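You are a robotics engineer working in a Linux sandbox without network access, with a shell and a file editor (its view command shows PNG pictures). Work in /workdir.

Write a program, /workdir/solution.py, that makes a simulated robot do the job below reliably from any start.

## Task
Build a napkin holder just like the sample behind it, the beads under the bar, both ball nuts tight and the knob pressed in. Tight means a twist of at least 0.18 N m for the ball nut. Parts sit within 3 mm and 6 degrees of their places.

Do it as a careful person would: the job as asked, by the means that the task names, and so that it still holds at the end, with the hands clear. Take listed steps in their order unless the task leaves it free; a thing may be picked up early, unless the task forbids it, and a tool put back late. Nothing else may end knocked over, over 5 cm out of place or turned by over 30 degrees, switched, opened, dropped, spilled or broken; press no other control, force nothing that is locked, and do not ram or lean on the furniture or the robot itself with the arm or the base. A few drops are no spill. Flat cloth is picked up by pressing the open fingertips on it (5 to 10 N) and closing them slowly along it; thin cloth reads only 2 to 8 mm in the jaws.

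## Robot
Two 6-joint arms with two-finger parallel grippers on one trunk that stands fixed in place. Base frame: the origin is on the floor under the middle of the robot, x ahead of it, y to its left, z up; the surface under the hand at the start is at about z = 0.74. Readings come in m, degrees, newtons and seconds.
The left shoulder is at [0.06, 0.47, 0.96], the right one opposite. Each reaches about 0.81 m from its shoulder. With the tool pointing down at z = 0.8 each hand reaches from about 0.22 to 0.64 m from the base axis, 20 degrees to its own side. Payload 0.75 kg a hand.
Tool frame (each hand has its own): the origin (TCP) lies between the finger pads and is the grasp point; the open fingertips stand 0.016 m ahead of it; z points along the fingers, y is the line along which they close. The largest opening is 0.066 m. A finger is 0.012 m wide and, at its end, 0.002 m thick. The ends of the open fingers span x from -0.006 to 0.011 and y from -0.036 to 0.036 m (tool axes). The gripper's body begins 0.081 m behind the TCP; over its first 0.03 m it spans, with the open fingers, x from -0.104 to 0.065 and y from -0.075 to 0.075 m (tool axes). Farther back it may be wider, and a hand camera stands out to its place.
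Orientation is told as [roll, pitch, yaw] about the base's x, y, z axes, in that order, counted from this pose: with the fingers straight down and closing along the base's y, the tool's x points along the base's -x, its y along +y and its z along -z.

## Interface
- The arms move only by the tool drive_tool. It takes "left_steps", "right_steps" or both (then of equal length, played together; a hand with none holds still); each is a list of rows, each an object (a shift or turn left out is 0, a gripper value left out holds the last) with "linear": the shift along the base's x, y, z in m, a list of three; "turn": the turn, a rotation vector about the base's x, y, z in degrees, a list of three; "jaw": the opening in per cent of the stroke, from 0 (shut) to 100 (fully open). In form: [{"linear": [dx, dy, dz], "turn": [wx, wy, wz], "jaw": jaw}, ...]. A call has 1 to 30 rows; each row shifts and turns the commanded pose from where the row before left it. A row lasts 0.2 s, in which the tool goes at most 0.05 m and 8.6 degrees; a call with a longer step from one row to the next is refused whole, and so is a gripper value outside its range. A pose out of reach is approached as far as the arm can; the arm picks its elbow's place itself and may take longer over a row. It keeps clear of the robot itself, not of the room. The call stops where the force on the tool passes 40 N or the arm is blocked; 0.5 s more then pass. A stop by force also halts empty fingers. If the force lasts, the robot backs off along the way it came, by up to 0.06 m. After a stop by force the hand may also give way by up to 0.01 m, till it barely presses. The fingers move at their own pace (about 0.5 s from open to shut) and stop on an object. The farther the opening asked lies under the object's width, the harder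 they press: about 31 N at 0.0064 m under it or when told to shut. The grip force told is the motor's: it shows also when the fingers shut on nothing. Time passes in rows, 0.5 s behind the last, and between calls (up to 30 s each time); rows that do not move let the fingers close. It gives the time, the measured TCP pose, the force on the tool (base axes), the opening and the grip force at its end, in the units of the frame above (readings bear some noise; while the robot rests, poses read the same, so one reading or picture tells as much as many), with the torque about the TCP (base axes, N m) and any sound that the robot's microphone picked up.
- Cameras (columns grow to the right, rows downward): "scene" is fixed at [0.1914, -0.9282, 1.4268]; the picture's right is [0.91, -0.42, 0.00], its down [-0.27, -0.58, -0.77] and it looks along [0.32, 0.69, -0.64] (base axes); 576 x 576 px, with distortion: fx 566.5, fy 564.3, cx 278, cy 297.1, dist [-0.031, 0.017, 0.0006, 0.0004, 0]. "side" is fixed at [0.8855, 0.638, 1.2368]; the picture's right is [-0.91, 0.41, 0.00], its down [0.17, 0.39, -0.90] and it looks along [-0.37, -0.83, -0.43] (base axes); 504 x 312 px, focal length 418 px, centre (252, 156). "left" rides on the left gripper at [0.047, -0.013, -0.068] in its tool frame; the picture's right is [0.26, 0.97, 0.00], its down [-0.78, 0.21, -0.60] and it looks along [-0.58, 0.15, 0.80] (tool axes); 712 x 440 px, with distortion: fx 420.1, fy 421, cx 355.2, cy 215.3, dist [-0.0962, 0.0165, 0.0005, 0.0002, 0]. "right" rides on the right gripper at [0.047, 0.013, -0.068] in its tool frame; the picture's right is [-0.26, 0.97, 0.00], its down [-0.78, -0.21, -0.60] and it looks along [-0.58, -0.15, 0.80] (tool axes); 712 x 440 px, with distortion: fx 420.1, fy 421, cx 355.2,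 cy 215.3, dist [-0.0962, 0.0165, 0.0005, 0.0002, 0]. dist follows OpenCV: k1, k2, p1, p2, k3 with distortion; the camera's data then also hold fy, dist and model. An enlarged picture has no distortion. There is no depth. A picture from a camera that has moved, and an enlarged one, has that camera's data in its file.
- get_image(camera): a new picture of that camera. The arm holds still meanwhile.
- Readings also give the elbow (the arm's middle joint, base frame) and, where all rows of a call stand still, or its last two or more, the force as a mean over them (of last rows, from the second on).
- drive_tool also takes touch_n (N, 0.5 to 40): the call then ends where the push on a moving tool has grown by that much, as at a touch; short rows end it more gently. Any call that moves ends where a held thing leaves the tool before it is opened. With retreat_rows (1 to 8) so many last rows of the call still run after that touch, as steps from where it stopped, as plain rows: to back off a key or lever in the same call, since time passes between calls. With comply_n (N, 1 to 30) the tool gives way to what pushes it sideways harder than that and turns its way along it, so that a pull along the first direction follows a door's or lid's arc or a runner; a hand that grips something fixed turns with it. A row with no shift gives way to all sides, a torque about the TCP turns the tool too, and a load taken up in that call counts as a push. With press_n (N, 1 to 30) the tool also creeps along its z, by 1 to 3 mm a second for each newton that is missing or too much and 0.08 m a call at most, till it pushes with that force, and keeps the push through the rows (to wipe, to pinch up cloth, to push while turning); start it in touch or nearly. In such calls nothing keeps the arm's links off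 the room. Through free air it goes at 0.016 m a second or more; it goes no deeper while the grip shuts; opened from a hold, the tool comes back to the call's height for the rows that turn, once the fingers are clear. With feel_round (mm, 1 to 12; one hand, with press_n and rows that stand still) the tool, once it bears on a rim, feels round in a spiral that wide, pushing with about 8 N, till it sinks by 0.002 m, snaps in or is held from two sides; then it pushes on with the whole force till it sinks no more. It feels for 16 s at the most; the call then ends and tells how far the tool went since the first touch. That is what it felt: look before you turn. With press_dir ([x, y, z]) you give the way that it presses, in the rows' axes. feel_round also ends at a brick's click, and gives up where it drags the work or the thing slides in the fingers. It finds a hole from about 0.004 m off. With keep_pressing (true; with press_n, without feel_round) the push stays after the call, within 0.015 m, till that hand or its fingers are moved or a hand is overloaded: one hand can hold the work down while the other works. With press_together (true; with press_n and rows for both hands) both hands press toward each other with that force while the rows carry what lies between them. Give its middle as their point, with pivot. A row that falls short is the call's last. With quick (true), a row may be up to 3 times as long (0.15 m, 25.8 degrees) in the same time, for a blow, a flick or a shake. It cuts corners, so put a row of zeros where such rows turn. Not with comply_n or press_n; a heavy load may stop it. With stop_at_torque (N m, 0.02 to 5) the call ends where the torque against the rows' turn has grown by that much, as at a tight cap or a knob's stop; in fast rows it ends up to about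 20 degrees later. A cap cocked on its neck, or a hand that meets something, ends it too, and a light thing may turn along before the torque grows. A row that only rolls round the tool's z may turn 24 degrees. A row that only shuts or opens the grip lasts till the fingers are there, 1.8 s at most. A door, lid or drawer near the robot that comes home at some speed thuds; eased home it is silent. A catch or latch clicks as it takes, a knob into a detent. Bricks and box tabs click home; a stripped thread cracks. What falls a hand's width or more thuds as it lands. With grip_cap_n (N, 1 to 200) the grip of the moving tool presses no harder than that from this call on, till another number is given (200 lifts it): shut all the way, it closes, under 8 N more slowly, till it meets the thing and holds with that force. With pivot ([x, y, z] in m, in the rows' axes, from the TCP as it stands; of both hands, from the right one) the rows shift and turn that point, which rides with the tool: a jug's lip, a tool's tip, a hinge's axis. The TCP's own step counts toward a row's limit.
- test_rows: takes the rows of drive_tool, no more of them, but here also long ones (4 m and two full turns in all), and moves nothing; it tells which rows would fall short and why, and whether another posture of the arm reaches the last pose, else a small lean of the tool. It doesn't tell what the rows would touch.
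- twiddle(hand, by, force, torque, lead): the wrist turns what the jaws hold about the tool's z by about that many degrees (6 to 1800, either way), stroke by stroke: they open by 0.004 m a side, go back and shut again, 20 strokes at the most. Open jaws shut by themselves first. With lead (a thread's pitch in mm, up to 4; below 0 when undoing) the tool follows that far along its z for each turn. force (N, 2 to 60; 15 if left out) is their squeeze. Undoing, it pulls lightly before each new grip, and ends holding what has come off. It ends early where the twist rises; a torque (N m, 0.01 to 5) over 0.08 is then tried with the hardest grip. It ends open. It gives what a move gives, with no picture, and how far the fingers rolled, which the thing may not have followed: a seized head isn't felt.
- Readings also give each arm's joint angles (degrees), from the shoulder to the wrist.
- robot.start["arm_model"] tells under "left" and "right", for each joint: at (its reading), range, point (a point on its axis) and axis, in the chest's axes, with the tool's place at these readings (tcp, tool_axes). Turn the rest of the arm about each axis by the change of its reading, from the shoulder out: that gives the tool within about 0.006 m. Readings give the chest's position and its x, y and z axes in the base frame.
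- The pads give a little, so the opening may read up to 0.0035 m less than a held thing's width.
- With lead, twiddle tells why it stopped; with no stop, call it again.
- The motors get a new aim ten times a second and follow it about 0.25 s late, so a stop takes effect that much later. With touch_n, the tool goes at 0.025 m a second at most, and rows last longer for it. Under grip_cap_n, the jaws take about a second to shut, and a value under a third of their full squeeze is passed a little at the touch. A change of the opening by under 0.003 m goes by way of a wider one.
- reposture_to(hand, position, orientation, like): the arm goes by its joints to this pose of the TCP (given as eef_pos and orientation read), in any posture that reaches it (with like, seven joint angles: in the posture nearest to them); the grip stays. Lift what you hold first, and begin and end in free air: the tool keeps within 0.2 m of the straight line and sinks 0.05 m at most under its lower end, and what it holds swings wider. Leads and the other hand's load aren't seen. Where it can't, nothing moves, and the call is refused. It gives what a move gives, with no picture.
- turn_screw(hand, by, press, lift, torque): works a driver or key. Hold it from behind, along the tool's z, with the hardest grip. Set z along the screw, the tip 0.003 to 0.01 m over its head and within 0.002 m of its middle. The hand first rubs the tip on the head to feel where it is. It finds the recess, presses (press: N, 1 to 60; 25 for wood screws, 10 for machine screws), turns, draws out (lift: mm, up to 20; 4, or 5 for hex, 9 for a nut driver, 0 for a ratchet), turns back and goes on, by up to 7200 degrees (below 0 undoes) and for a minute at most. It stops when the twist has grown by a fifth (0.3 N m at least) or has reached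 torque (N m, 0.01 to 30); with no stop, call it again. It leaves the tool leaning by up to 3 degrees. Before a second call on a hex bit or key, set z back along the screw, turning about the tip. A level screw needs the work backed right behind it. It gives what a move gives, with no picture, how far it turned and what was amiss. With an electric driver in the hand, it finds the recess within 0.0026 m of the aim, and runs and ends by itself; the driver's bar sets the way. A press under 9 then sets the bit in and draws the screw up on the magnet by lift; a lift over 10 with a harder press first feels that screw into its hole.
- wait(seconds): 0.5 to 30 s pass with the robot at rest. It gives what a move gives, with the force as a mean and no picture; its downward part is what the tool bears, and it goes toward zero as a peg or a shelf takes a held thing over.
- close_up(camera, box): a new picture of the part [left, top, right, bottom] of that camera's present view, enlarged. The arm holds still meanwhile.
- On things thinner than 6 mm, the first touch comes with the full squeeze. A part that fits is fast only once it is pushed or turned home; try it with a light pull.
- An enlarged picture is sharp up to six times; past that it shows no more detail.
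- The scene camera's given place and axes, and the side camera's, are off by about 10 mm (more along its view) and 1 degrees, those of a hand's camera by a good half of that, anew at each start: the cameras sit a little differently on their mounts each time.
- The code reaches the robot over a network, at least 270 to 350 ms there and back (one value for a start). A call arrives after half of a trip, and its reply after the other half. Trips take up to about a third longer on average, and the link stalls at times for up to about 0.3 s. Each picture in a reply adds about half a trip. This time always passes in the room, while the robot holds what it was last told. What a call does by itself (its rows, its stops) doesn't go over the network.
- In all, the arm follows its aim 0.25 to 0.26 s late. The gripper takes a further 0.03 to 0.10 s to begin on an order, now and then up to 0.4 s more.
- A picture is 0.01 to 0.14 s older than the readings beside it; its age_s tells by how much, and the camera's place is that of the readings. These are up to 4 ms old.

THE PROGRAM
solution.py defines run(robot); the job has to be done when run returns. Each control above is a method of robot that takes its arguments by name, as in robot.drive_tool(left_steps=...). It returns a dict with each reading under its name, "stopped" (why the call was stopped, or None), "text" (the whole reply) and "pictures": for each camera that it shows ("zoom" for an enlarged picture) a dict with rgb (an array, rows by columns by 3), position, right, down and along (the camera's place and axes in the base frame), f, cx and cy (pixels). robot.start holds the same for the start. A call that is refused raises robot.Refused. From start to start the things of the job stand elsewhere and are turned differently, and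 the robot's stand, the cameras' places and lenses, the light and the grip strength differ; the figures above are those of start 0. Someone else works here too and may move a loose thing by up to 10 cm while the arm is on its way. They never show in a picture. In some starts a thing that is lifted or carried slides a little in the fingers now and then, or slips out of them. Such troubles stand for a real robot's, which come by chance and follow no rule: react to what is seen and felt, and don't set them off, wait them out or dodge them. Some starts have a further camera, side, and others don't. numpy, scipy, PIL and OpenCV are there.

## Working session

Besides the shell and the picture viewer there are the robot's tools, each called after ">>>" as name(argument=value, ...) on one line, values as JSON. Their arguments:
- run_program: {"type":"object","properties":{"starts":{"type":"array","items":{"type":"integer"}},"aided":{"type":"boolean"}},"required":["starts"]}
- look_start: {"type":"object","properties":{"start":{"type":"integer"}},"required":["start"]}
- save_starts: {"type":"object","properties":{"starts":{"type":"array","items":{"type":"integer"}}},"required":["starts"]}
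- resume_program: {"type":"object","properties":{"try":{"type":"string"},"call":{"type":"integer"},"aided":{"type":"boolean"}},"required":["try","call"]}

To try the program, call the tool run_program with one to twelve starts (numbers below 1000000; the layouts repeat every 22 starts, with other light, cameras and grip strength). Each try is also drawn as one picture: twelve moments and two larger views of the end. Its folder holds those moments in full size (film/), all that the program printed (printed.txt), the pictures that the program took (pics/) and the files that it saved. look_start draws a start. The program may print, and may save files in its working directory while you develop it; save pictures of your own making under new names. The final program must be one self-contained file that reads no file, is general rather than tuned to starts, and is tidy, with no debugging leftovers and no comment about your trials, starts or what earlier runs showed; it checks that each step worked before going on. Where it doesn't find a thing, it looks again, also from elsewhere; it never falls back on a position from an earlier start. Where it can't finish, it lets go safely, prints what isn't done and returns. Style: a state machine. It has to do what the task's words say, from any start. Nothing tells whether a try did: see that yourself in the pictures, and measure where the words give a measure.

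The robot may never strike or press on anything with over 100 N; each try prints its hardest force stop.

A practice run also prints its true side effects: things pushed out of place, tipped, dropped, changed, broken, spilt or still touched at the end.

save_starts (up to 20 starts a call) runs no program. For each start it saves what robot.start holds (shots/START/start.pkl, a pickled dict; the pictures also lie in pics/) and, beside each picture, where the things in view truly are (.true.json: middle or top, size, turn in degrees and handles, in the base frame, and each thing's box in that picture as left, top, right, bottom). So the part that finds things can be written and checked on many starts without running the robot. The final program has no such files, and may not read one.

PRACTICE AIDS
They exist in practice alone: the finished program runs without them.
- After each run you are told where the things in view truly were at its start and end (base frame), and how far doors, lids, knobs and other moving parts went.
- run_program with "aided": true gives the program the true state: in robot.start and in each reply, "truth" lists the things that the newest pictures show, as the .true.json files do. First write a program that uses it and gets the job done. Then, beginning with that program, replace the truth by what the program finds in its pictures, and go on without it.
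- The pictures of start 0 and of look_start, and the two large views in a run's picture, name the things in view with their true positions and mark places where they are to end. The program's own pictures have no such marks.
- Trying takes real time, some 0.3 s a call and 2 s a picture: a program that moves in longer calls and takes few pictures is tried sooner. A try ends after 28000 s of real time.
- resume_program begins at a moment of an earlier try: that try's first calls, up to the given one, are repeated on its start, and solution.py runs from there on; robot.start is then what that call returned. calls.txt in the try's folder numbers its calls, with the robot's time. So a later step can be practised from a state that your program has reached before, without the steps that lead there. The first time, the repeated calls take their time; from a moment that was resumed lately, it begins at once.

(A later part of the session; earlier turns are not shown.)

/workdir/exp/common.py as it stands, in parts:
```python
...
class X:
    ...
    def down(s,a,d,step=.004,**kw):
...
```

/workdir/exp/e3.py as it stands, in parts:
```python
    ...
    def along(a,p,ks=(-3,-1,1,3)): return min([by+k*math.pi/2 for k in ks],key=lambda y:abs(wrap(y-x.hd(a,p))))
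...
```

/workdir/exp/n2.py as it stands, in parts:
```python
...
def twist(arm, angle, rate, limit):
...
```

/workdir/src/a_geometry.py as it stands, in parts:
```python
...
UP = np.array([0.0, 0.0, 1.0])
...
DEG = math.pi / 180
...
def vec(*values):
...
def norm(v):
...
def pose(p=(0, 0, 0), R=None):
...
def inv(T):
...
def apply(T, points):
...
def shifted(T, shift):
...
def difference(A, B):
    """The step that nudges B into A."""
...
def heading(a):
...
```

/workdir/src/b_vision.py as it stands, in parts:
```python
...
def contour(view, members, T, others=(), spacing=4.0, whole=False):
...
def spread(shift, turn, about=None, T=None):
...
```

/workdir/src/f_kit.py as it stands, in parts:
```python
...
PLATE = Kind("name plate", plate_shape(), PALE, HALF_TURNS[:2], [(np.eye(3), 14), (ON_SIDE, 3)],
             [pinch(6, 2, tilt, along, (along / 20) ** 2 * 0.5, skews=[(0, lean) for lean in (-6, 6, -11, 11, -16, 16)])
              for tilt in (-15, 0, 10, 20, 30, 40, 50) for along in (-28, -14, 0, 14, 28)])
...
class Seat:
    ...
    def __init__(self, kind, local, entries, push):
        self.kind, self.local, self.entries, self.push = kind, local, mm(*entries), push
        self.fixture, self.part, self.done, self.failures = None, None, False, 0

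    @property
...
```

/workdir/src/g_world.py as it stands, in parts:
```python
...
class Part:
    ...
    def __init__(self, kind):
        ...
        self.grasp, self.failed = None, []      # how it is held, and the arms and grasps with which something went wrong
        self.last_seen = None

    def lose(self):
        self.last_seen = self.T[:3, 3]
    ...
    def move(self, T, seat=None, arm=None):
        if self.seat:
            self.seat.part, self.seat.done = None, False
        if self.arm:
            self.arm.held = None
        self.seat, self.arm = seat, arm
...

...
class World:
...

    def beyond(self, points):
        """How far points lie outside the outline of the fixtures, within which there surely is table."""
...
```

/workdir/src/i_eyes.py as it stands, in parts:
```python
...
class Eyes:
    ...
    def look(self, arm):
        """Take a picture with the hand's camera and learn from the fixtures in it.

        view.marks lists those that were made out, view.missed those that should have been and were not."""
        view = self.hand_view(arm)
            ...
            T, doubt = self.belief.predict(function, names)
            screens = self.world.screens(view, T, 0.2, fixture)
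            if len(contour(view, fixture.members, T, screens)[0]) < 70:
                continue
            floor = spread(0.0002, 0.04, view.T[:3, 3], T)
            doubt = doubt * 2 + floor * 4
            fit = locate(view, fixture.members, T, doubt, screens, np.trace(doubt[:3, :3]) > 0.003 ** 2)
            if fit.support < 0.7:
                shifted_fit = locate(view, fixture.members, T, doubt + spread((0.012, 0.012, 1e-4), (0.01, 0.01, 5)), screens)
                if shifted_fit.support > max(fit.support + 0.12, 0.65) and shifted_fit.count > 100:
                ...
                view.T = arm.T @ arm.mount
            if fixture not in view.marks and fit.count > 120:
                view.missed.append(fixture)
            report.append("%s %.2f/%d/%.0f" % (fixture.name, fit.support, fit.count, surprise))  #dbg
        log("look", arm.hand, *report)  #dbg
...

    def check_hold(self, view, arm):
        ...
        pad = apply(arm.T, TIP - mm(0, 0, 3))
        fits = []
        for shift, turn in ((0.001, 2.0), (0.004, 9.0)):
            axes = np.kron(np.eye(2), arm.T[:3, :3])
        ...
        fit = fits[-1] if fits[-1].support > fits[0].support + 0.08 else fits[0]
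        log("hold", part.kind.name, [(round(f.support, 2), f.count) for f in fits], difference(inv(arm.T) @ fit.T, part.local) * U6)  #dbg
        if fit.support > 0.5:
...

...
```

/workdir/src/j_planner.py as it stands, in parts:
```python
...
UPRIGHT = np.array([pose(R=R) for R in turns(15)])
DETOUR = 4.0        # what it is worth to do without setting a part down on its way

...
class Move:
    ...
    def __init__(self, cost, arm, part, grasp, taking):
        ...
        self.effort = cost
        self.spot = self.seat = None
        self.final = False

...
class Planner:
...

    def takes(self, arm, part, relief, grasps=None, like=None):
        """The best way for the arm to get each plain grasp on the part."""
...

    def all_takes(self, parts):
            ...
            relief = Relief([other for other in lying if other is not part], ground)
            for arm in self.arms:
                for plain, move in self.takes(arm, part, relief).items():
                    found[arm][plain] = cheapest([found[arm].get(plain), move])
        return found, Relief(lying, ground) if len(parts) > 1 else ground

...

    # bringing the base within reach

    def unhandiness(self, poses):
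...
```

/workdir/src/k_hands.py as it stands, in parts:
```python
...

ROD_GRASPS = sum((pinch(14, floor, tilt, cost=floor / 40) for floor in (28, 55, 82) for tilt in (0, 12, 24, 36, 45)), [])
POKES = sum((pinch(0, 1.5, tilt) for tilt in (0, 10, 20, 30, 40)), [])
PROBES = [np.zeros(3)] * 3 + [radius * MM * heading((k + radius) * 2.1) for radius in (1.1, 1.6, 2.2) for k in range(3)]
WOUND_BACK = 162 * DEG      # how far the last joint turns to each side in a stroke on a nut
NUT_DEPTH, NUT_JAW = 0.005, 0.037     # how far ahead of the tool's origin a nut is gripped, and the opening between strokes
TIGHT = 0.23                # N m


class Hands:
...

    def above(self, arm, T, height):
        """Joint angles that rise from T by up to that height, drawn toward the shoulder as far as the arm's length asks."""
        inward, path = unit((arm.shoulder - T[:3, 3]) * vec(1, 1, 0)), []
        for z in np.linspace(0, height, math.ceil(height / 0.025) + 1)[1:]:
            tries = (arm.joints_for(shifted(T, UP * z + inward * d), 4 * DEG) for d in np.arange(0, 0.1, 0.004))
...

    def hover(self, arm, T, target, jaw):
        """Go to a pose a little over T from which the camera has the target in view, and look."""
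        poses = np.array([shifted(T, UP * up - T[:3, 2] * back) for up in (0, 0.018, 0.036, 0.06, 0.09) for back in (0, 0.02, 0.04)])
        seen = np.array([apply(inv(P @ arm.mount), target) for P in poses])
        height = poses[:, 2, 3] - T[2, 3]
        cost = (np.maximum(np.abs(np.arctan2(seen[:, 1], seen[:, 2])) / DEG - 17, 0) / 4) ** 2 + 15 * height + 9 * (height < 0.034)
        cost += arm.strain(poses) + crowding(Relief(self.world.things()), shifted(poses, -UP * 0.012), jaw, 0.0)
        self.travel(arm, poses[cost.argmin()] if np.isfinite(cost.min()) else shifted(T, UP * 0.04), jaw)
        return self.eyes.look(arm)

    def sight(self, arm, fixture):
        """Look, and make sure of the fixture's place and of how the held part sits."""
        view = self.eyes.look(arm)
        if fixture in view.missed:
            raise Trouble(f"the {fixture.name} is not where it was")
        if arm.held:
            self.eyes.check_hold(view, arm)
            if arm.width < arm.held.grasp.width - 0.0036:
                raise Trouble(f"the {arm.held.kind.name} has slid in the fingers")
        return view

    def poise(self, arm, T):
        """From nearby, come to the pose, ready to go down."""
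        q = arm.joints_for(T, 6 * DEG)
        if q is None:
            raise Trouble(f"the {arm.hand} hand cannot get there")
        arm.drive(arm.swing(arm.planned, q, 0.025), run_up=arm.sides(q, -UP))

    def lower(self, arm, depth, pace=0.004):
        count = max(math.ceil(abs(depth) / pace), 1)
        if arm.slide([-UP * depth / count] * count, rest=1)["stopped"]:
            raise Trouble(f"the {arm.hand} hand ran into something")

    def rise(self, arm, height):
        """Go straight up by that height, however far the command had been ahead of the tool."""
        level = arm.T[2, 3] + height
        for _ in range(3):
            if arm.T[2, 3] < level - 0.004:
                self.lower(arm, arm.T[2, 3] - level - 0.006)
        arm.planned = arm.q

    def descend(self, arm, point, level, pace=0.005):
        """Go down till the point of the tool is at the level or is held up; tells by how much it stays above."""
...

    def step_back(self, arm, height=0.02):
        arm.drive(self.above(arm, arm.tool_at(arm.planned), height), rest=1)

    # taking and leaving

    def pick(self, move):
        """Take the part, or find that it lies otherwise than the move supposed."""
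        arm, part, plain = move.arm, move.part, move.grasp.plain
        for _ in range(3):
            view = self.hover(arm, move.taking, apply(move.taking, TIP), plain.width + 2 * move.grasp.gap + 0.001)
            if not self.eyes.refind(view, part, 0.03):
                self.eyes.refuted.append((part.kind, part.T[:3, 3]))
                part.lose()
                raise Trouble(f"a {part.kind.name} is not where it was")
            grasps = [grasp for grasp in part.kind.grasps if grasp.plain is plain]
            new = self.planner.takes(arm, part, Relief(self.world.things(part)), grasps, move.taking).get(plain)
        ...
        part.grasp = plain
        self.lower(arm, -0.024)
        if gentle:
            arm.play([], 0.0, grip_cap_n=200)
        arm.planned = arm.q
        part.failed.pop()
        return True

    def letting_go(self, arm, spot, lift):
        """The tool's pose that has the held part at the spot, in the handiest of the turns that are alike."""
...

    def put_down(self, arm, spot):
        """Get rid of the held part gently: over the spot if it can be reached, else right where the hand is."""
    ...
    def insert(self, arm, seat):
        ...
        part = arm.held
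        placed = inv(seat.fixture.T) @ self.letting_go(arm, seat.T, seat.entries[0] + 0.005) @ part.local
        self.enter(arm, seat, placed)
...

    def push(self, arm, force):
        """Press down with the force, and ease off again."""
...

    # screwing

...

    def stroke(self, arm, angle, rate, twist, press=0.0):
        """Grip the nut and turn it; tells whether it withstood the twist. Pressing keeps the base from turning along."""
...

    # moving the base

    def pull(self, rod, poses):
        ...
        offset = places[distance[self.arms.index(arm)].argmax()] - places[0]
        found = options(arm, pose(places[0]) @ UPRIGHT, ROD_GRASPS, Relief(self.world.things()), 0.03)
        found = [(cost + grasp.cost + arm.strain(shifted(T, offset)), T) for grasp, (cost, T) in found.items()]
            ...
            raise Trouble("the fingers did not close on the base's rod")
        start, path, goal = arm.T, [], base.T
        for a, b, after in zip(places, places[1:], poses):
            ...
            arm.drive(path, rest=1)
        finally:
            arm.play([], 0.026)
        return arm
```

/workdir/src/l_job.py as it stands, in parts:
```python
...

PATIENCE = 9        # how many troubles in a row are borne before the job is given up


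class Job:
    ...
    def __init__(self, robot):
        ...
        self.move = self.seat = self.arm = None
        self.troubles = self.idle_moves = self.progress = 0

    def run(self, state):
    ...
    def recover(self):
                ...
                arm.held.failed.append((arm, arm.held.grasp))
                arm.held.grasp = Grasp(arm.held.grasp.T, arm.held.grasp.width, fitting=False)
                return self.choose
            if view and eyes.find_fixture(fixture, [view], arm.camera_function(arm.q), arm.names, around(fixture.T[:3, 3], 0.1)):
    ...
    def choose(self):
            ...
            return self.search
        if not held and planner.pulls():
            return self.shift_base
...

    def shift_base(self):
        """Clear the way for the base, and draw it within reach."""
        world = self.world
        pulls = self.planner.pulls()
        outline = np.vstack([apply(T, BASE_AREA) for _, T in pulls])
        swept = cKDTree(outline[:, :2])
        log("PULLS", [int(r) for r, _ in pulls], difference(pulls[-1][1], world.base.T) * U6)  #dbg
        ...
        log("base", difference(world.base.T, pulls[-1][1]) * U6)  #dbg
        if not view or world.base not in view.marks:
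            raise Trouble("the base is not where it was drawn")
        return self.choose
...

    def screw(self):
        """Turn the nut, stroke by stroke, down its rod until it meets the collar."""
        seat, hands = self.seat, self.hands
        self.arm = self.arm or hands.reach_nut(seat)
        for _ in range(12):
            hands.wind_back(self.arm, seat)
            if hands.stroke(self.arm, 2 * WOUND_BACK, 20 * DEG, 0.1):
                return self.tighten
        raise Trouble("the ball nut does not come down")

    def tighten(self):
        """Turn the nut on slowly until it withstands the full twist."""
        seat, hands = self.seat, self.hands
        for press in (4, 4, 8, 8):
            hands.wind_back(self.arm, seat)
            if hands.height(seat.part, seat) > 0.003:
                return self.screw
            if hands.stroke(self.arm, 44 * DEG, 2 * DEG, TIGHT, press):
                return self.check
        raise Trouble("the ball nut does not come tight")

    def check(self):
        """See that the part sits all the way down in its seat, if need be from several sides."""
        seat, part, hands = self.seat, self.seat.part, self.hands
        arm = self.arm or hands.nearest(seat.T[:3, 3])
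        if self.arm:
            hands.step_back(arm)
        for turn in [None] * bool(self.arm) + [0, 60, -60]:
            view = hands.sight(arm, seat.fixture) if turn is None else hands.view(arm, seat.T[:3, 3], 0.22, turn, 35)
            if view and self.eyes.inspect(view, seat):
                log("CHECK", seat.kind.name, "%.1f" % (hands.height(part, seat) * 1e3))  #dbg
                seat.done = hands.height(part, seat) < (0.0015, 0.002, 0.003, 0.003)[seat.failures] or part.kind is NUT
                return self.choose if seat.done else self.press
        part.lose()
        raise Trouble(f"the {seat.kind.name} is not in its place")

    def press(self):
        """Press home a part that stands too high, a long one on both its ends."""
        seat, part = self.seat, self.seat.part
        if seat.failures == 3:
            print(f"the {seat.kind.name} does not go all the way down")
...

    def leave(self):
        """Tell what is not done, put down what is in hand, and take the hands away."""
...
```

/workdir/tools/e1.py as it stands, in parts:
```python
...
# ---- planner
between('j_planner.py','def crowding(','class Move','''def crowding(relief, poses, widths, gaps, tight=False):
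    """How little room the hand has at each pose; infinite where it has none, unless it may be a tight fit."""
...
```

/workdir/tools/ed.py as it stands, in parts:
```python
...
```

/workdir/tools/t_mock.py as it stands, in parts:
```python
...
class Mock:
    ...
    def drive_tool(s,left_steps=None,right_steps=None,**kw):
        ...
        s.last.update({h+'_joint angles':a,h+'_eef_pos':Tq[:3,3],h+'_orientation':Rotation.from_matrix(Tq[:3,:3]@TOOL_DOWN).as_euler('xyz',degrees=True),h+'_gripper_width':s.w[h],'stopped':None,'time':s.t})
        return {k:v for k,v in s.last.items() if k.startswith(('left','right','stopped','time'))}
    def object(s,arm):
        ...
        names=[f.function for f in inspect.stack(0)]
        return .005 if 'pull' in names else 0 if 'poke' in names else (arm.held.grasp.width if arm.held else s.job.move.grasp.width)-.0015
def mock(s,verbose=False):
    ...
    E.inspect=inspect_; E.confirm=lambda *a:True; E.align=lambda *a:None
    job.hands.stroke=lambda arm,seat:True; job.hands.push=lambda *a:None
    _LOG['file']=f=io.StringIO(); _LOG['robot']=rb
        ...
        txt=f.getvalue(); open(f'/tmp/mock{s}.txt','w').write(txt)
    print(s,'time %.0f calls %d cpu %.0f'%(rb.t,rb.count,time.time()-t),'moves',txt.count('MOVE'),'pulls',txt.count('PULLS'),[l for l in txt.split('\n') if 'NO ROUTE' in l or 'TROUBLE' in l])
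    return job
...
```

```bash
cd /workdir; mkdir -p bak && cp -r src bak/src_023; cd tools; cat > e2.py <<'E'
from ed import *
H='k_hands.py'
sub(H,'''ROD_GRASPS = sum((pinch(14, floor, tilt, cost=floor / 40) for floor in (28, 55, 82) for tilt in (0, 12, 24, 36, 45)), [])
POKES = sum((pinch(0, 1.5, tilt) for tilt in (0, 10, 20, 30, 40)), [])
''','''ROD_GRASPS = sum((pinch(14, floor, tilt, cost=floor / 40) for floor in (28, 55, 82) for tilt in (0, 12, 24, 36, 45)), [])
NUT_GRASPS = sum((pinch(25, 86, tilt) for tilt in (0, 12, 24, 36)), [])
''')
sub(H,'''TIGHT = 0.23                # N m
''','''SNUG, TIGHT = 0.12, 0.21    # N m
''')
sub(H,'''    def above(self, arm, T, height):''','''    def above(self, arm, T, height, step=0.025):''')
sub(H,'''math.ceil(height / 0.025) + 1)[1:]:''','''math.ceil(height / step) + 1)[1:]:''')
between(H,'''    def hover(''','''    def lower(''','''    def hover(self, arm, T, target, jaw):
        """Go to a pose over T, clear of the target, from which the camera has that in view, and look."""
        poses = np.array([shifted(T, UP * up - T[:3, 2] * back) for up in (0, 0.018, 0.036, 0.06, 0.09) for back in (0, 0.02, 0.04)])
        seen = np.array([apply(inv(P @ arm.mount), target) for P in poses])
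        relief, height = Relief(self.world.things()), poses[:, 2, 3] - T[2, 3]
        low = height < max(0.034, relief.top(target, 3) + 0.012 - apply(T, TIP)[2])
        cost = (np.maximum(np.abs(np.arctan2(seen[:, 1], seen[:, 2])) / DEG - 17, 0) / 4) ** 2 + 15 * height + 9 * low
        cost += arm.strain(poses) + crowding(relief, shifted(poses, -UP * 0.012), jaw, 0.0)
        self.travel(arm, poses[cost.argmin()] if np.isfinite(cost.min()) else shifted(T, UP * 0.04), jaw)
        return self.eyes.look(arm)

    def sight(self, arm, fixture):
        """Look, if need be from higher up, and make sure of the fixture's place and of how the held part sits."""
        way = [arm.planned]
        view = self.eyes.look(arm)
        if arm.held:
            self.eyes.check_hold(view, arm)
            if arm.width < arm.held.grasp.width - 0.0036:
                raise Trouble(f"the {arm.held.kind.name} has slid in the fingers")
        while fixture not in view.marks:
            if len(way) > 4:
                raise Trouble(f"the {fixture.name} is not where it was")
            way += (self.above(arm, arm.tool_at(way[-1]), 0.05) + way[-1:] * 2)[:2]
            arm.drive(way[-2:], rest=1)
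            view = self.eyes.look(arm)
        if len(way) > 1:
            arm.drive(way[-2::-1])

    def poise(self, arm, T):
        """From nearby, come over the pose and down into it, ready to go on down."""
        q, offset = arm.joints_for(T, 6 * DEG), apply(arm.T, TIP) - apply(T, TIP)
        if q is None:
            raise Trouble(f"the {arm.hand} hand cannot get there")
        over = arm.joints_for(shifted(T, UP * offset[2]), 6 * DEG) if offset[2] > 0.012 and norm(offset[:2]) > 0.005 else None
        path = [] if over is None else arm.swing(arm.planned, over, 0.025) + [over]
        arm.drive(path + arm.swing(arm.planned if over is None else over, q, 0.025), run_up=arm.sides(q, -UP))

''')
between(H,'''    def rise(''','''    def descend(''','''    def rise(self, arm, height):
        """Go straight up by that height, however far the command had been ahead of the tool."""
        arm.planned = arm.q
        arm.drive(self.above(arm, arm.T, height, 0.006), rest=1)

''')
between(H,'''    def step_back(''','''    # taking and leaving''','')
sub(H,'''        self.lower(arm, -0.024)
        if gentle:
            arm.play([], 0.0, grip_cap_n=200)
        arm.planned = arm.q
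''','''        self.rise(arm, 0.022)
        log("lift", difference(arm.T, move.taking) * U6, arm.force)  #dbg
        if gentle:
            arm.play([], 0.0, grip_cap_n=200)
''')
sub(H,'''    def pick(self, move):
        """Take the part, or find that it lies otherwise than the move supposed."""
        arm, part, plain = move.arm, move.part, move.grasp.plain
        for _ in range(3):
            view = self.hover(arm, move.taking, apply(move.taking, TIP), plain.width + 2 * move.grasp.gap + 0.001)
            if not self.eyes.refind(view, part, 0.03):
                self.eyes.refuted.append((part.kind, part.T[:3, 3]))
                part.lose()
                raise Trouble(f"a {part.kind.name} is not where it was")
''','''    def regard(self, view, part, reach=0.03):
        """Make sure of a loose part's place in a view."""
        if not self.eyes.refind(view, part, reach):
            self.eyes.refuted.append((part.kind, part.T[:3, 3]))
            part.lose()
            raise Trouble(f"a {part.kind.name} is not where it was")

    def pick(self, move):
        """Take the part, or find that it lies otherwise than the move supposed."""
        arm, part, plain = move.arm, move.part, move.grasp.plain
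        for _ in range(3):
            self.regard(self.hover(arm, move.taking, apply(move.taking, TIP), plain.width + 2 * move.grasp.gap + 0.001), part)
''')
between(H,'''    def letting_go(''','''    def put_down(''','''    def letting_go(self, arm, spot, lift, seat=None):
        """The tool's pose that has the held part at the spot, in the handiest of the turns that are alike."""
        part = arm.held
        grasp = Grasp(inv(part.local), part.grasp.width)
        found = options(arm, spot @ part.kind.alike, [grasp], Relief(self.world.things()), lift, marks=marks_of(seat), tight=True)
        if not found:
            raise Trouble(f"the {part.kind.name} cannot be put there as it is held")
        return found[grasp][1]

    def let_go(self, arm, T, seat=None):
        part = arm.held
        arm.relax(0.0)
        part.move(T, seat)
        arm.play([], part.grasp.width + 0.008)

    def set_down(self, arm, spot):
        part = arm.held
        self.travel(arm, self.letting_go(arm, spot, 0.022), height=0.04)
        self.eyes.check_hold(self.eyes.look(arm), arm)
        if self.come_down(arm, self.letting_go(arm, spot, 0.022), part.local[:3, 3], 0.003) > 0.004:
            raise Trouble(f"the {part.kind.name} met something on its way down")
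        self.let_go(arm, Relief(self.world.things()).lay(part.kind, part.T))
        self.rise(arm, 0.02)

    def drag(self, move):
        """Draw a part along the table under the shut fingertips, or find that it lies otherwise than the move supposed."""
        arm, part, before = move.arm, move.part, move.part.T
        self.regard(self.hover(arm, move.taking, before[:3, 3], 0.0), part)
        slip, shift = (part.T - before)[:3, 3], (move.spot - before)[:3, 3] * vec(1, 1, 0)
        if norm(slip) > 0.005 or abs(abs(part.T[2, 2]) - abs(before[2, 2])) > 0.3:
            return
        self.come_down(arm, shifted(move.taking, slip - UP * 0.0015), TIP)
        path = arm.straight(arm.T, shifted(arm.T, shift), 0.004)
        if not path:
            raise Trouble(f"the {arm.hand} hand cannot get there")
        arm.planned, start = arm.q, arm.T
        arm.drive(path[:30], press_n=3, press_dir=[0, 0, -1])
        log("dragged", difference(arm.T, start) * U6, shift * 1e3, arm.force)  #dbg
        arm.lose_aim()
        part.move(shifted(move.spot, (slip + (arm.T - start)[:3, 3] - shift) * vec(1, 1, 0)))
        self.rise(arm, 0.03)
        self.regard(self.view(arm, part.T[:3, 3], 0.22) or self.eyes.look(arm), part, 0.02 + norm(shift))

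''')
sub(H,'''self.letting_go(arm, seat.T, seat.entries[0] + 0.005) @ part.local''','''self.letting_go(arm, seat.T, seat.entries[0] + 0.005, seat) @ part.local''')
between(H,'''    def push(''','''    # screwing''','''    def push(self, arm, seat):
        """Press down on a part as hard as its seat asks, the harder the more often it has stood too high."""
        reply = arm.bear(min(max(seat.push, 10) + 4 * seat.failures, 32) - max(arm.force[2] - 3, 0), rest=2)
        seat.fast |= "snap" in reply["text"]
        log("push", arm.T[:3, 3] * 1e3, arm.force)  #dbg

    def put_in(self, arm, seat, final):
        part = arm.held
        placed = self.insert(arm, seat)
        if final and seat.push:
            log("before", arm.T[:3, 3] * 1e3)  #dbg
            self.push(arm, seat)
        self.let_go(arm, shifted(seat.fixture.T @ placed, UP * max(self.height(part, seat), 0)), seat)

    def poke(self, seat, point):
        """Press on a point of a seated part with the shut fingertips; tells with which arm, if any can."""
        relief = Relief(self.world.things(seat.part))
        found = [(cost + grasp.cost, arm, T) for arm in self.arms
                 for grasp, (cost, T) in options(arm, pose(point) @ UPRIGHT, POKES, relief, 0.022, marks=marks_of(seat)).items()]
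        if not found:
            return None
        _, arm, T = min(found, key=lambda item: item[0])
        local = inv(seat.fixture.T) @ T
        self.travel(arm, T, 0.0, 0.035)
        self.sight(arm, seat.fixture)
        self.come_down(arm, shifted(seat.fixture.T @ local, -UP * 0.002), TIP)
        self.push(arm, seat)
        arm.relax(0.0)
        return arm

''')
between(H,'''    def stroke(''','''    # moving the base''','''    def twist(self, arm, angle, rate, torque):
        """Turn the gripped nut by up to the angle; tells whether it withstood the torque."""
        held = abs(arm.width - 0.023) < 0.003
        stop = held and arm.roll(angle, rate, stop_at_torque=torque)["stopped"]
        log("twist", torque, bool(stop), "q6 %.0f" % (arm.q[5] / DEG), arm.moment, arm.force, "w %.1f" % (arm.width * 1e3))  #dbg
        return bool(stop) and "torque" in stop

    def stroke(self, arm):
        """Grip the nut, spin it and let it go; tells whether it came to a stop."""
        arm.play([], 0.0)
        stopped = self.twist(arm, 2 * WOUND_BACK, 20 * DEG, 0.1)
        arm.play([], NUT_JAW)
        return stopped

    def wrench(self, arm, press):
        """Grip the nut, take up the slack, and turn it hard while pressing, so that the base does not turn along."""
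        arm.play([], 0.0)
        tight = self.twist(arm, 50 * DEG, 2 * DEG, SNUG)
        if tight:
            arm.bear(press)
            arm.roll(2 * DEG, 2 * DEG)
            tight = self.twist(arm, 27 * DEG, 1.5 * DEG, TIGHT)
        arm.relax(0.0)
        arm.play([], NUT_JAW)
        return tight

''')
between(H,'''        found = options(arm, pose(places[0]) @ UPRIGHT, ROD_GRASPS''','''        start, path, goal''','''        capped = any(seat.kind is NUT and seat.part and norm((seat.T[:3, 3] - places[0])[:2]) < 0.01 for seat in self.world.seats)
        grasps, thickness, jaw = (NUT_GRASPS, 0.023, NUT_JAW) if capped else (ROD_GRASPS, 0.005, 0.026)
        found = options(arm, pose(places[0]) @ UPRIGHT, grasps, Relief(self.world.things()), 0.03, tight=True)
        found = [(cost + grasp.cost + min(arm.strain(shifted(T, offset)), 9), T) for grasp, (cost, T) in found.items()]
        if not found:
            raise Trouble("the base's rod cannot be reached")
        T = min(found, key=lambda item: item[0])[1]
        self.travel(arm, T, jaw, ROD_TOP + BASE_Z + 0.025 + 0.015 * capped - apply(T, TIP)[2])
        self.sight(arm, base)
        self.come_down(arm, shifted(T, apply(base.T, RODS[rod]) - places[0]), TIP, 0.0015)
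        arm.play([], 0.0)
        if abs(arm.width - thickness) > 0.003:
            arm.play([], jaw)
            raise Trouble("the fingers did not close on the base's rod")
''')
sub(H,'''        finally:
            arm.play([], 0.026)''','''        finally:
            arm.play([], jaw)''')

P='j_planner.py'
sub(P,'''DETOUR = 4.0 ''','''POKES = sum((pinch(0, 1.5, tilt) for tilt in (-30, 0, 10, 20, 30, 40, 50)), [])
AWKWARD = 9.0       # a take that costs more is better avoided
DETOUR = 4.0 ''')
sub(P,'''    # bringing the base within reach
''','''    # bringing awkward parts within reach

    def prospect(self, kind, T, relief):
        """What it would cost to take a part that lies at T."""
        ghost = Part(kind)
        ghost.move(T)
        return min([move.cost for arm in self.arms for move in self.takes(arm, ghost, relief).values()] + [2 * AWKWARD])

    def outlook(self, part):
        """The relief that will surround a part when its turn comes."""
        world = self.world
        turn = next(i for i, seat in enumerate(world.seats) if seat.kind is part.kind)
        earlier = [seat for seat in world.seats[:turn] if not seat.part]
        relief = Relief(world.things(part, *(other for other in world.parts if not other.done
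                                             and any(other.kind is seat.kind for seat in earlier))))
        for seat in earlier:
            relief.add(seat.kind.shape, seat.T)
        return relief

    def stranded(self):
        """The loose parts that could hardly be taken when their turn comes."""
        return [part for part in self.world.things(*self.world.fixtures) if not part.seat and part.shoves < SHOVES
                and self.prospect(part.kind, part.T, self.outlook(part)) > AWKWARD]

    def drag(self, part):
        """The best way to draw a part to where it can be taken. A ring on its edge is drawn so that it falls flat."""
        world, kind, T = self.world, part.kind, part.T
        relief, later = Relief(world.things(part)), self.outlook(part)
        rolls = kind.round and abs(T[2, 2]) < 0.7
        flat = pose(T[:3, 3]) if rolls and kind.length < 0.02 else T
        body = apply(T, 0.88 * kind.bulk)
        top = vec(*T[:2, 3], T[2, 3] + (kind.bulk * (np.abs(T[2, :3]) > 0.5) @ T[2, :3]).max())
        best = None
        for direction in (heading(a * DEG) for a in range(0, 360, 20)):
            if rolls and abs(direction @ T[:3, 2]) < 0.85:
                continue
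            point = top + direction * 0.002 * (flat is not T)
            touches = [(cost + grasp.cost, arm, tool) for arm in self.arms
                       for grasp, (cost, tool) in options(arm, pose(point) @ UPRIGHT, POKES, relief, 0.022).items()]
            for length in (0.018, 0.035, 0.055, 0.08, 0.11) if flat is T else (0.026,):
                shifts = np.outer(np.linspace(0.005, length, 8), direction)
                if relief.rooms(body + shifts[:, None], 0)[0].min() < -0.0015:
                    break
                end = relief.lay(kind, shifted(flat, direction * (length if flat is T else 0.012)))
                if world.beyond(end[:3, 3]) > max(world.beyond(T[:3, 3]), 0) + 0.03:
                    break
                moves = []
                for cost, arm, tool in touches:
                    way = np.array([shifted(tool, shift) for shift in shifts])
                    moves.append(Move(cost + (arm.strain(way) + crowding(relief, way, 0.0, 0.0)).max(), arm, part, None, tool))
                move = cheapest(moves)
                if move and np.isfinite(move.cost):
                    outline = apply(end, kind.bulk)
                    hemmed = sum(later.rooms(outline, margin)[0] < -0.002 for margin in (3, 7, 15, 23))
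                    worth = self.prospect(kind, end, later) + hemmed + 20 * max(self.distances(end[:3, 3]).min() - 0.55, 0)
                    move = move.to(worth + 15 * length - 0.6 * move.cost, end)
                    move.shift = direction * length
                    best = cheapest([best, move])
        return best

    # bringing the base within reach
''')
sub(P,'''        self.spot = self.seat = None
''','''        self.spot = self.seat = self.shift = None
''')
sub(P,'''AWKWARD = 9.0 ''','''SHOVES = 6          # how often a part is moved in the hope that it can then be taken
AWKWARD = 9.0 ''')
sub(H,'''slip, shift = (part.T - before)[:3, 3], (move.spot - before)[:3, 3] * vec(1, 1, 0)''','''slip, shift = (part.T - before)[:3, 3], move.shift''')
sub('g_world.py','''        self.last_seen = None

''','''        self.last_seen, self.shoves = None, 0

''')
sub('g_world.py','''            self.seat.part, self.seat.done = None, False
''','''            self.seat.part, self.seat.done = None, False
            self.seat.fast &= seat is self.seat
''')
sub('g_world.py','''    def beyond(self, points):''','''    def off_base(self, points):
        """How far points lie outside the base's outline."""
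        return (np.abs(apply(inv(self.base.T), points))[..., :2] - mm(100, 80)).max(-1)

    def beyond(self, points):''')
sub('f_kit.py','''        self.fixture, self.part, self.done, self.failures = None, None, False, 0
''','''        self.fixture, self.part, self.failures = None, None, 0
        self.fast = self.done = False       # whether the part has been felt or heard to be fast, and seen to be in place
''')
sub('f_kit.py','''for lean in (-6, 6, -11, 11, -16, 16)])''','''for lean in (-26, -21, -16, -11, -6, 6, 11, 16, 21, 26)])''')

Y='i_eyes.py'
sub(Y,'''            screens = self.world.screens(view, T, 0.2, fixture)
            if len(contour(view, fixture.members, T, screens)[0]) < 70:
                continue
''','''            fixed = [seat for seat in self.world.seats if seat.fixture is fixture and seat.done and seat.push and not seat.failures]
            members = fixture.members + [(seat.kind.shape, seat.local) for seat in fixed]
            screens = self.world.screens(view, T, 0.2, fixture, *(seat.part for seat in fixed))
            if len(contour(view, members, T, screens)[0]) < 70:
                continue
''')
sub(Y,'''fit = locate(view, fixture.members, T, doubt, screens, np''','''fit = locate(view, members, T, doubt, screens, np''')
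sub(Y,'''shifted_fit = locate(view, fixture.members, T,''','''shifted_fit = locate(view, members, T,''')
sub(Y,'''            if fixture not in view.marks and fit.count > 120:
                view.missed.append(fixture)
''','')
sub(Y,'''        """Take a picture with the hand's camera and learn from the fixtures in it.

        view.marks lists those that were made out, view.missed those that should have been and were not."""''','''        """Take a picture with the hand's camera and learn from the fixtures in it; view.marks lists those made out."""''')
between(Y,'''        fits = []
        for shift, turn in ((0.001, 2.0)''','''        log("hold"''','''        fits, fit = [], None
        for shift, turn, enough in ((0.001, 2.0, 0.8), (0.004, 9.0, 0.7), (0.012, 9.0, 0)):
            axes = np.kron(np.eye(2), arm.T[:3, :3])
            turns_by = 0.02 if part.kind is NUT else (0.7, turn * (0.4 if part.kind is KNOB else 1), 0.7)
            doubt = carried(axes @ spread((shift, 0.0004, shift), turns_by) @ axes.T, pad, part.T[:3, 3])
            fits.append(locate(view, part.members, part.T, doubt, (), shift > 0.002))
            fit = fits[-1] if fit is None or fits[-1].support > fit.support + 0.08 else fit
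            if fit.support > enough:
                break
''')
E
python3 e2.py; grep -n "missed" ../src/*.py; grep -n "^def apply" -A4 ../src/a_geometry.py; grep -n "^def shifted" -A5 ../src/a_geometry.py; grep -n "ROD_TOP" ../src/c_shapes.py | head -2
```

```text
../src/b_vision.py:161:        self.marks, self.missed, self._maps, self._hues = [], [], {}, None
76:def apply(T, points):
77-    return np.asarray(points, float) @ T[:3, :3].T + T[:3, 3]
78-
79-
80-def shifted(T, shift):
80:def shifted(T, shift):
81-    moved = T.copy()
82-    moved[..., :3, 3] += shift
83-    return moved
84-
85-
8:ROD_X, ROD_TOP = 80 * MM, 91.5 * MM
31:        shape.round(mm((2.75, 2), (2.75, 90.5), (1.8, 91.5)), (x, 0, 0), 0.002).post(2.9 * MM, 0, ROD_TOP, (x, 0, 0))
```

```bash
cd /workdir/tools; cat > e3.py <<'E'
from ed import *
sub('b_vision.py','self.marks, self.missed, self._maps, self._hues = [], [], {}, None','self.marks, self._maps, self._hues = [], {}, None')
J='l_job.py'
sub(J,'''        self.troubles = self.idle_moves = self.progress = 0
''','''        self.troubles = self.idle_moves = self.progress = self.pulls = 0
        self.awkward, self.doubtful = [], []
''')
sub(J,'''PATIENCE = 9        # how many troubles in a row are borne before the job is given up
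''','''PATIENCE = 9        # how many troubles in a row are borne before the job is given up
PULLS = 14          # how often the base is drawn or its way cleared, at the most
''')
sub(J,'''                arm.held.grasp = Grasp(arm.held.grasp.T, arm.held.grasp.width, fitting=False)
''','''                arm.held.grasp = Grasp(arm.held.grasp.T, min(arm.held.grasp.width, arm.width + 0.002), fitting=False)
''')
between(J,'''        if not held and planner.pulls():''','''    def shift_base(''','''        if not held and not any(seat.part for seat in world.stage):
            if self.pulls < PULLS and planner.pulls():
                return self.shift_base
            self.awkward = [] if done else planner.stranded()
            if self.awkward:
                return self.loosen
        for seat in sorted(world.stage, key=planner.urgency):
            self.seat, self.arm = seat, None
            if seat.part and seat.part.kind is seat.kind and not held:
                return self.screw if seat.kind is NUT and not seat.fast else self.check
            self.move = None if seat.part or held and held.kind is not seat.kind else planner.route(seat)
            if self.move:
                log("MOVE", seat.kind.name, self.move.arm.hand, "%.1f/%.1f" % (self.move.effort, self.move.cost), self.move.final,  #dbg
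                    self.move.part.T[:3, 3], self.move.spot[:3, 3])  #dbg
                return self.carry if held else self.pick
        log("NO ROUTE", world.stage[0].kind.name)  #dbg
        if held:
            self.move = planner.stow(held)
            return self.carry if self.move else self.leave
        if self.pulls < PULLS and planner.pulls():
            return self.shift_base
        self.awkward = [part for part in world.parts if not part.done and part.shoves < SHOVES
                        and any(seat.kind is part.kind for seat in world.stage)]
        return self.loosen if self.awkward else self.leave

    def loosen(self):
        """Bring a part that lies awkwardly to where it can be taken: carry it there, or else draw it out."""
        world, planner = self.world, self.planner
        part = min(self.awkward, key=lambda part: part.shoves)
        part.shoves += 1
        self.seat = None
        self.move = planner.stow(part, lambda points: world.off_base(points) > 0.035)
        log("LOOSEN", part.kind.name, part.T[:3, 3], part.T[2, :3], self.move and self.move.effort)  #dbg
        if self.move and self.move.effort < AWKWARD:
            return self.pick
        drag = None if part.seat else planner.drag(part)
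        if drag:
            log("DRAG", drag.arm.hand, "%.1f/%.1f" % (drag.effort, drag.cost), drag.shift * 1e3)  #dbg
            self.hands.drag(drag)
        elif self.move:
            return self.pick
        else:
            view = self.hands.view(self.hands.nearest(part.T[:3, 3]), part.T[:3, 3], 0.2, (0, 60, -60)[part.shoves % 3])
            if view:
                self.hands.regard(view, part)
        return self.choose

''')
sub(J,'''        pulls = self.planner.pulls()
''','''        pulls = self.planner.pulls()
        self.pulls, self.seat = self.pulls + 1, None
''')
sub(J,'''        if not view or world.base not in view.marks:
            raise Trouble("the base is not where it was drawn")''','''        if not view or world.base not in view.marks:
            raise Trouble("the base is not where it was drawn")''')
between(J,'''    def screw(''','''    def leave(''','''    def screw(self):
        """Turn the nut, stroke by stroke, down its rod until it meets the collar."""
        seat, hands = self.seat, self.hands
        self.arm = self.arm or hands.reach_nut(seat)
        stopped = False
        for _ in range(16):
            hands.wind_back(self.arm, seat)
            if stopped and hands.height(seat.part, seat) < 0.0032:
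                return self.tighten
            stopped = hands.stroke(self.arm)
        raise Trouble("the ball nut does not come down")

    def tighten(self):
        """Turn the nut on slowly until it withstands the full twist."""
        for press in (8, 8, 13, 13, 13):
            self.seat.fast = self.hands.wrench(self.arm, press)
            if self.seat.fast:
                return self.check
            self.hands.wind_back(self.arm, self.seat)
        raise Trouble("the ball nut does not come tight")

    def check(self):
        """See that the part sits all the way down in its seat, if need be from several sides."""
        seat, part, hands = self.seat, self.seat.part, self.hands
        arm = self.arm or hands.nearest(seat.T[:3, 3])
        if self.arm:
            hands.rise(arm, 0.022)
        margin = 0.003 if seat.fast or seat.failures > 1 else 0.0016 if seat.push else 0.0022
        heights, located = [], False
        for turn in [None] * bool(self.arm) + [0, 60, -60]:
            view = self.eyes.look(arm) if turn is None else hands.view(arm, seat.T[:3, 3], 0.22, turn, 35)
            if view and seat.fixture in view.marks:
                located = True
                if self.eyes.inspect(view, seat):
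                    heights.append(hands.height(part, seat))
                    log("CHECK", seat.kind.name, "%.1f" % (heights[-1] * 1e3))  #dbg
                    if -0.003 < heights[-1] < margin:
                        seat.done = part.kind is not KNOB or seat.fast or seat.failures > 1
                        return self.choose if seat.done else self.press
                    if len(heights) > 1 and min(heights) > 0:
                        break
        if heights and max(heights) > 0:
            return self.press
        if located:
            part.lose()
        raise Trouble(f"the {seat.kind.name} is not in its place")

    def press(self):
        """Press home a part that stands too high, a long one on both its ends; if that does not help, put it in anew."""
        seat, part = self.seat, self.seat.part
        seat.failures += 1
        if seat.failures > 5 or part.kind is NUT:
            self.doubtful.append(seat)
            seat.done = True
            return self.choose
        if seat.failures == 3:
            part.move(part.T)
            return self.choose
        top = np.abs(part.T[2, :3]) @ part.kind.high
        for along in (-0.045, 0.045) if part.kind.length > 0.1 else (0.0,):
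            self.arm = self.hands.poke(seat, apply(part.T, (along, 0, 0)) + UP * top)
        return self.check

''')
sub(J,'''        for arm in self.arms:
            arm.planned = arm.q
            if arm.held:
                move''','''        for seat in self.doubtful:
            print(f"Not done: a {seat.kind.name} does not seem to sit all the way down")
        for arm in self.arms:
            arm.planned = arm.q
            if arm.held:
                move''')
sub('j_planner.py','''    def takes(self, arm''','''    def urgency(self, seat):
        """Sorts seats: filled ones first, then those far from the rack for spindles, and for the rest those hardest to reach."""
        place = seat.T[:3, 3]
        return not seat.part, -(norm(place - self.world.rack.T[:3, 3]) if seat.kind in SPINDLES else self.distances(place).min())

    def takes(self, arm''')
sub('j_planner.py','def outlook(self, part)','def surroundings(self, part)')
sub('j_planner.py','self.prospect(part.kind, part.T, self.outlook(part))','self.prospect(part.kind, part.T, self.surroundings(part))')
sub('j_planner.py','Relief(world.things(part)), self.outlook(part)','Relief(world.things(part)), self.surroundings(part)')
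E
python3 e3.py; cd ..; tools/build.sh exp/empty.py; cd tools; python3 - <<'E'
s=open('t_mock.py').read()
s=s.replace("if k.startswith(('left','right','stopped','time'))}","if k.startswith(('left','right','stopped','time'))}|{'text':'snap'}")
s=s.replace("return .005 if 'pull' in names else 0 if 'poke' in names else","return .005 if 'pull' in names else 0 if 'poke' in names or 'drag' in names else .023 if 'stroke' in names or 'wrench' in names else")
s=s.replace("job.hands.stroke=lambda arm,seat:True; job.hands.push=lambda *a:None","""job.hands.twist=lambda *a:True; job.hands.push=lambda arm,seat:setattr(seat,'fast',True)
    def follow(arm,seat): seat.part.move(pose(seat.T[:3,3]),seat); return True
    E.follow_nut=follow""")
s=s.replace("if 'NO ROUTE' in l or 'TROUBLE' in l]","if 'NO ROUTE' in l or 'TROUBLE' in l or 'LOOSEN' in l or 'DRAG' in l]")
open('t_mock.py','w').write(s)
E
nproc; for s in 3 11 12 13 14 15 16 17 18 19 20 21; do echo $s; done | OMP_NUM_THREADS=1 xargs -P 6 -n1 python3 t_mock.py 2>&1 | cut -c1-700
```

```text
2
the fingers do not come to stand about the ball nut
the fingers do not come to stand about the ball nut
the fingers do not come to stand about the ball nut
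the fingers do not come to stand about the ball nut
the fingers do not come to stand about the ball nut
the fingers do not come to stand about the ball nut
the fingers do not come to stand about the ball nut
the fingers do not come to stand about the ball nut
the fingers do not come to stand about the ball nut
Not done: ball nut, ball nut, knob
12 time 1235 calls 512 cpu 54 moves 22 pulls 1 ['[20] LOOSEN collar [ 0.57 -0.04  0.74] [0. 0. 1.] 2.94', '[383] TROUBLE the fingers do not come to stand about the ball nut', '[399] TROUBLE the fingers do not come to stand about the ball nut', '[415] TROUBLE the fingers do not come to stand about the ball nut', '[431] TROUBLE the fingers do not come to stand about the ball nut', '[447] TROUBLE the fingers do not come to stand about the ball nut', '[463] TROUBLE the fingers do not come to stand about the ball nut', '[479] TROUBLE the fingers do not come to stand about the ball nut', '[495] TROUBLE the fingers do not come to stand about the ball nut', '[511] TROUBLE the fingers do not come to 
the fingers do not come to stand about the ball nut
the fingers do not come to stand about the ball nut
the fingers do not come to stand about the ball nut
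the fingers do not come to stand about the ball nut
the fingers do not come to stand about the ball nut
the fingers do not come to stand about the ball nut
the fingers do not come to stand about the ball nut
the fingers do not come to stand about the ball nut
the fingers do not come to stand about the ball nut
Not done: ball nut, ball nut, knob
15 time 1320 calls 511 cpu 54 moves 21 pulls 1 ['[20] LOOSEN collar [0.31 0.25 0.75] [0. 1. 0.] 10.649', '[20] DRAG left 0.0/2.8 [-26.   0.   0.]', '[373] TROUBLE the fingers do not come to stand about the ball nut', '[390] TROUBLE the fingers do not come to stand about the ball nut', '[407] TROUBLE the fingers do not come to stand about the ball nut', '[424] TROUBLE the fingers do not come to stand about the ball nut', '[441] TROUBLE the fingers do not come to stand about the ball nut', '[458] TROUBLE the fingers do not come to stand about the ball nut', '[475] TROUBLE the fingers do not come to stand about the ball nut', '[492] TROUBLE the fingers do not come to stand about the ball nut', 
Not done: collar, ball nut, ball nut, knob
14 time 708 calls 287 cpu 57 moves 16 pulls 2 ['[33] LOOSEN collar [0.57 0.05 0.75] [0. 1. 0.] None', '[33] LOOSEN collar [0.57 0.05 0.75] [0. 1. 0.] None', '[33] LOOSEN collar [0.57 0.05 0.75] [0. 1. 0.] None', '[33] LOOSEN collar [0.57 0.05 0.75] [0. 1. 0.] None', '[33] LOOSEN collar [0.57 0.05 0.75] [0. 1. 0.] None', '[33] LOOSEN collar [0.57 0.05 0.75] [0. 1. 0.] None', '[286] NO ROUTE collar']
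the fingers do not come to stand about the ball nut
the fingers do not come to stand about the ball nut
the fingers do not come to stand about the ball nut
the fingers do not come to stand about the ball nut
the fingers do not come to stand about the ball nut
the fingers do not come to stand about the ball nut
the fingers do not come to stand about the ball nut
the fingers do not come to stand about the ball nut
the fingers do not come to stand about the ball nut
Not done: ball nut, ball nut, knob
13 time 1299 calls 508 cpu 64 moves 20 pulls 3 ['[370] TROUBLE the fingers do not come to stand about the ball nut', '[387] TROUBLE the fingers do not come to stand about the ball nut', '[404] TROUBLE the fingers do not come to stand about the ball nut', '[421] TROUBLE the fingers do not come to stand about the ball nut', '[438] TROUBLE the fingers do not come to stand about the ball nut', '[455] TROUBLE the fingers do not come to stand about the ball nut', '[472] TROUBLE the fingers do not come to stand about the ball nut', '[489] TROUBLE the fingers do not come to stand about the ball nut', '[506] TROUBLE the fingers do not come to stand about the ball nut']
the fingers do not come to stand about the ball nut
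the fingers do not come to stand about the ball nut
the fingers do not come to stand about the ball nut
the fingers do not come to stand about the ball nut
the fingers do not come to stand about the ball nut
the fingers do not come to stand about the ball nut
the fingers do not come to stand about the ball nut
the fingers do not come to stand about the ball nut
the fingers do not come to stand about the ball nut
Not done: ball nut, ball nut, knob
3 time 1359 calls 539 cpu 65 moves 22 pulls 1 ['[19] LOOSEN rail [ 0.32 -0.38  0.75] [ 0. -0.  1.] None', '[19] DRAG right 1.0/1.3 [-26.81  22.5    0.  ]', '[26] LOOSEN collar [ 0.55 -0.02  0.75] [-0.  1. -0.] None', '[26] DRAG right 1.9/23.3 [ -4.51 -25.61   0.  ]', '[33] LOOSEN collar [ 0.55 -0.03  0.74] [0. 0. 1.] 3.456', '[401] TROUBLE the fingers do not come to stand about the ball nut', '[418] TROUBLE the fingers do not come to stand about the ball nut', '[435] TROUBLE the fingers do not come to stand about the ball nut', '[452] TROUBLE the fingers do not come to stand about the ball nut', '[469] TROUBLE the fingers do not come to stand about the ball nut', '[486] TROUBLE the fingers d
the fingers do not come to stand about the ball nut
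the fingers do not come to stand about the ball nut
the fingers do not come to stand about the ball nut
the fingers do not come to stand about the ball nut
the fingers do not come to stand about the ball nut
the fingers do not come to stand about the ball nut
the fingers do not come to stand about the ball nut
the fingers do not come to stand about the ball nut
the fingers do not come to stand about the ball nut
Not done: ball nut, ball nut, knob
11 time 1343 calls 522 cpu 78 moves 20 pulls 4 ['[384] TROUBLE the fingers do not come to stand about the ball nut', '[401] TROUBLE the fingers do not come to stand about the ball nut', '[418] TROUBLE the fingers do not come to stand about the ball nut', '[435] TROUBLE the fingers do not come to stand about the ball nut', '[452] TROUBLE the fingers do not come to stand about the ball nut', '[469] TROUBLE the fingers do not come to stand about the ball nut', '[486] TROUBLE the fingers do not come to stand about the ball nut', '[503] TROUBLE the fingers do not come to stand about the ball nut', '[520] TROUBLE the fingers do not come to stand about the ball nut']
the fingers do not come to stand about the ball nut
the fingers do not come to stand about the ball nut
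the fingers do not come to stand about the ball nut
the fingers do not come to stand about the ball nut
the fingers do not come to stand about the ball nut
the fingers do not come to stand about the ball nut
the fingers do not come to stand about the ball nut
the fingers do not come to stand about the ball nut
the fingers do not come to stand about the ball nut
Not done: ball nut, ball nut, knob
16 time 1157 calls 469 cpu 45 moves 20 pulls 0 ['[331] TROUBLE the fingers do not come to stand about the ball nut', '[348] TROUBLE the fingers do not come to stand about the ball nut', '[365] TROUBLE the fingers do not come to stand about the ball nut', '[382] TROUBLE the fingers do not come to stand about the ball nut', '[399] TROUBLE the fingers do not come to stand about the ball nut', '[416] TROUBLE the fingers do not come to stand about the ball nut', '[433] TROUBLE the fingers do not come to stand about the ball nut', '[450] TROUBLE the fingers do not come to stand about the ball nut', '[467] TROUBLE the fingers do not come to stand about the ball nut']
the fingers do not come to stand about the ball nut
the fingers do not come to stand about the ball nut
the fingers do not come to stand about the ball nut
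the fingers do not come to stand about the ball nut
the fingers do not come to stand about the ball nut
the fingers do not come to stand about the ball nut
the fingers do not come to stand about the ball nut
the fingers do not come to stand about the ball nut
the fingers do not come to stand about the ball nut
Not done: ball nut, ball nut, knob
18 time 1168 calls 471 cpu 46 moves 20 pulls 0 ['[333] TROUBLE the fingers do not come to stand about the ball nut', '[350] TROUBLE the fingers do not come to stand about the ball nut', '[367] TROUBLE the fingers do not come to stand about the ball nut', '[384] TROUBLE the fingers do not come to stand about the ball nut', '[401] TROUBLE the fingers do not come to stand about the ball nut', '[418] TROUBLE the fingers do not come to stand about the ball nut', '[435] TROUBLE the fingers do not come to stand about the ball nut', '[452] TROUBLE the fingers do not come to stand about the ball nut', '[469] TROUBLE the fingers do not come to stand about the ball nut']
Not done: collar, ball nut, ball nut, knob
17 time 782 calls 307 cpu 52 moves 18 pulls 1 ['[20] LOOSEN collar [0.6  0.12 0.75] [0. 1. 0.] None', '[23] LOOSEN collar [0.6  0.12 0.75] [0. 1. 0.] None', '[24] LOOSEN collar [0.6  0.12 0.75] [0. 1. 0.] None', '[25] LOOSEN collar [0.6  0.12 0.75] [0. 1. 0.] None', '[26] LOOSEN collar [0.6  0.12 0.75] [0. 1. 0.] None', '[27] LOOSEN collar [0.6  0.12 0.75] [0. 1. 0.] None', '[306] NO ROUTE collar']
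the fingers do not come to stand about the ball nut
the fingers do not come to stand about the ball nut
the fingers do not come to stand about the ball nut
the fingers do not come to stand about the ball nut
the fingers do not come to stand about the ball nut
the fingers do not come to stand about the ball nut
the fingers do not come to stand about the ball nut
the fingers do not come to stand about the ball nut
the fingers do not come to stand about the ball nut
Not done: ball nut, ball nut, knob
20 time 1160 calls 470 cpu 42 moves 20 pulls 0 ['[332] TROUBLE the fingers do not come to stand about the ball nut', '[349] TROUBLE the fingers do not come to stand about the ball nut', '[366] TROUBLE the fingers do not come to stand about the ball nut', '[383] TROUBLE the fingers do not come to stand about the ball nut', '[400] TROUBLE the fingers do not come to stand about the ball nut', '[417] TROUBLE the fingers do not come to stand about the ball nut', '[434] TROUBLE the fingers do not come to stand about the ball nut', '[451] TROUBLE the fingers do not come to stand about the ball nut', '[468] TROUBLE the fingers do not come to stand about the ball nut']
the fingers do not come to stand about the ball nut
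the fingers do not come to stand about the ball nut
the fingers do not come to stand about the ball nut
the fingers do not come to stand about the ball nut
the fingers do not come to stand about the ball nut
the fingers do not come to stand about the ball nut
the fingers do not come to stand about the ball nut
the fingers do not come to stand about the ball nut
the fingers do not come to stand about the ball nut
Not done: ball nut, ball nut, knob
21 time 1085 calls 440 cpu 31 moves 18 pulls 0 ['[302] TROUBLE the fingers do not come to stand about the ball nut', '[319] TROUBLE the fingers do not come to stand about the ball nut', '[336] TROUBLE the fingers do not come to stand about the ball nut', '[353] TROUBLE the fingers do not come to stand about the ball nut', '[370] TROUBLE the fingers do not come to stand about the ball nut', '[387] TROUBLE the fingers do not come to stand about the ball nut', '[404] TROUBLE the fingers do not come to stand about the ball nut', '[421] TROUBLE the fingers do not come to stand about the ball nut', '[438] TROUBLE the fingers do not come to stand about the ball nut']
the fingers do not come to stand about the ball nut
the fingers do not come to stand about the ball nut
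the fingers do not come to stand about the ball nut
the fingers do not come to stand about the ball nut
the fingers do not come to stand about the ball nut
the fingers do not come to stand about the ball nut
the fingers do not come to stand about the ball nut
the fingers do not come to stand about the ball nut
the fingers do not come to stand about the ball nut
Not done: ball nut, ball nut, knob
19 time 1290 calls 518 cpu 47 moves 22 pulls 1 ['[19] LOOSEN collar [0.6  0.22 0.74] [-0. -0.  1.] None', '[19] DRAG left 9.2/7.4 [-3.13 17.73  0.  ]', '[380] TROUBLE the fingers do not come to stand about the ball nut', '[397] TROUBLE the fingers do not come to stand about the ball nut', '[414] TROUBLE the fingers do not come to stand about the ball nut', '[431] TROUBLE the fingers do not come to stand about the ball nut', '[448] TROUBLE the fingers do not come to stand about the ball nut', '[465] TROUBLE the fingers do not come to stand about the ball nut', '[482] TROUBLE the fingers do not come to stand about the ball nut', '[499] TROUBLE the fingers do not come to stand about the ball nu
```

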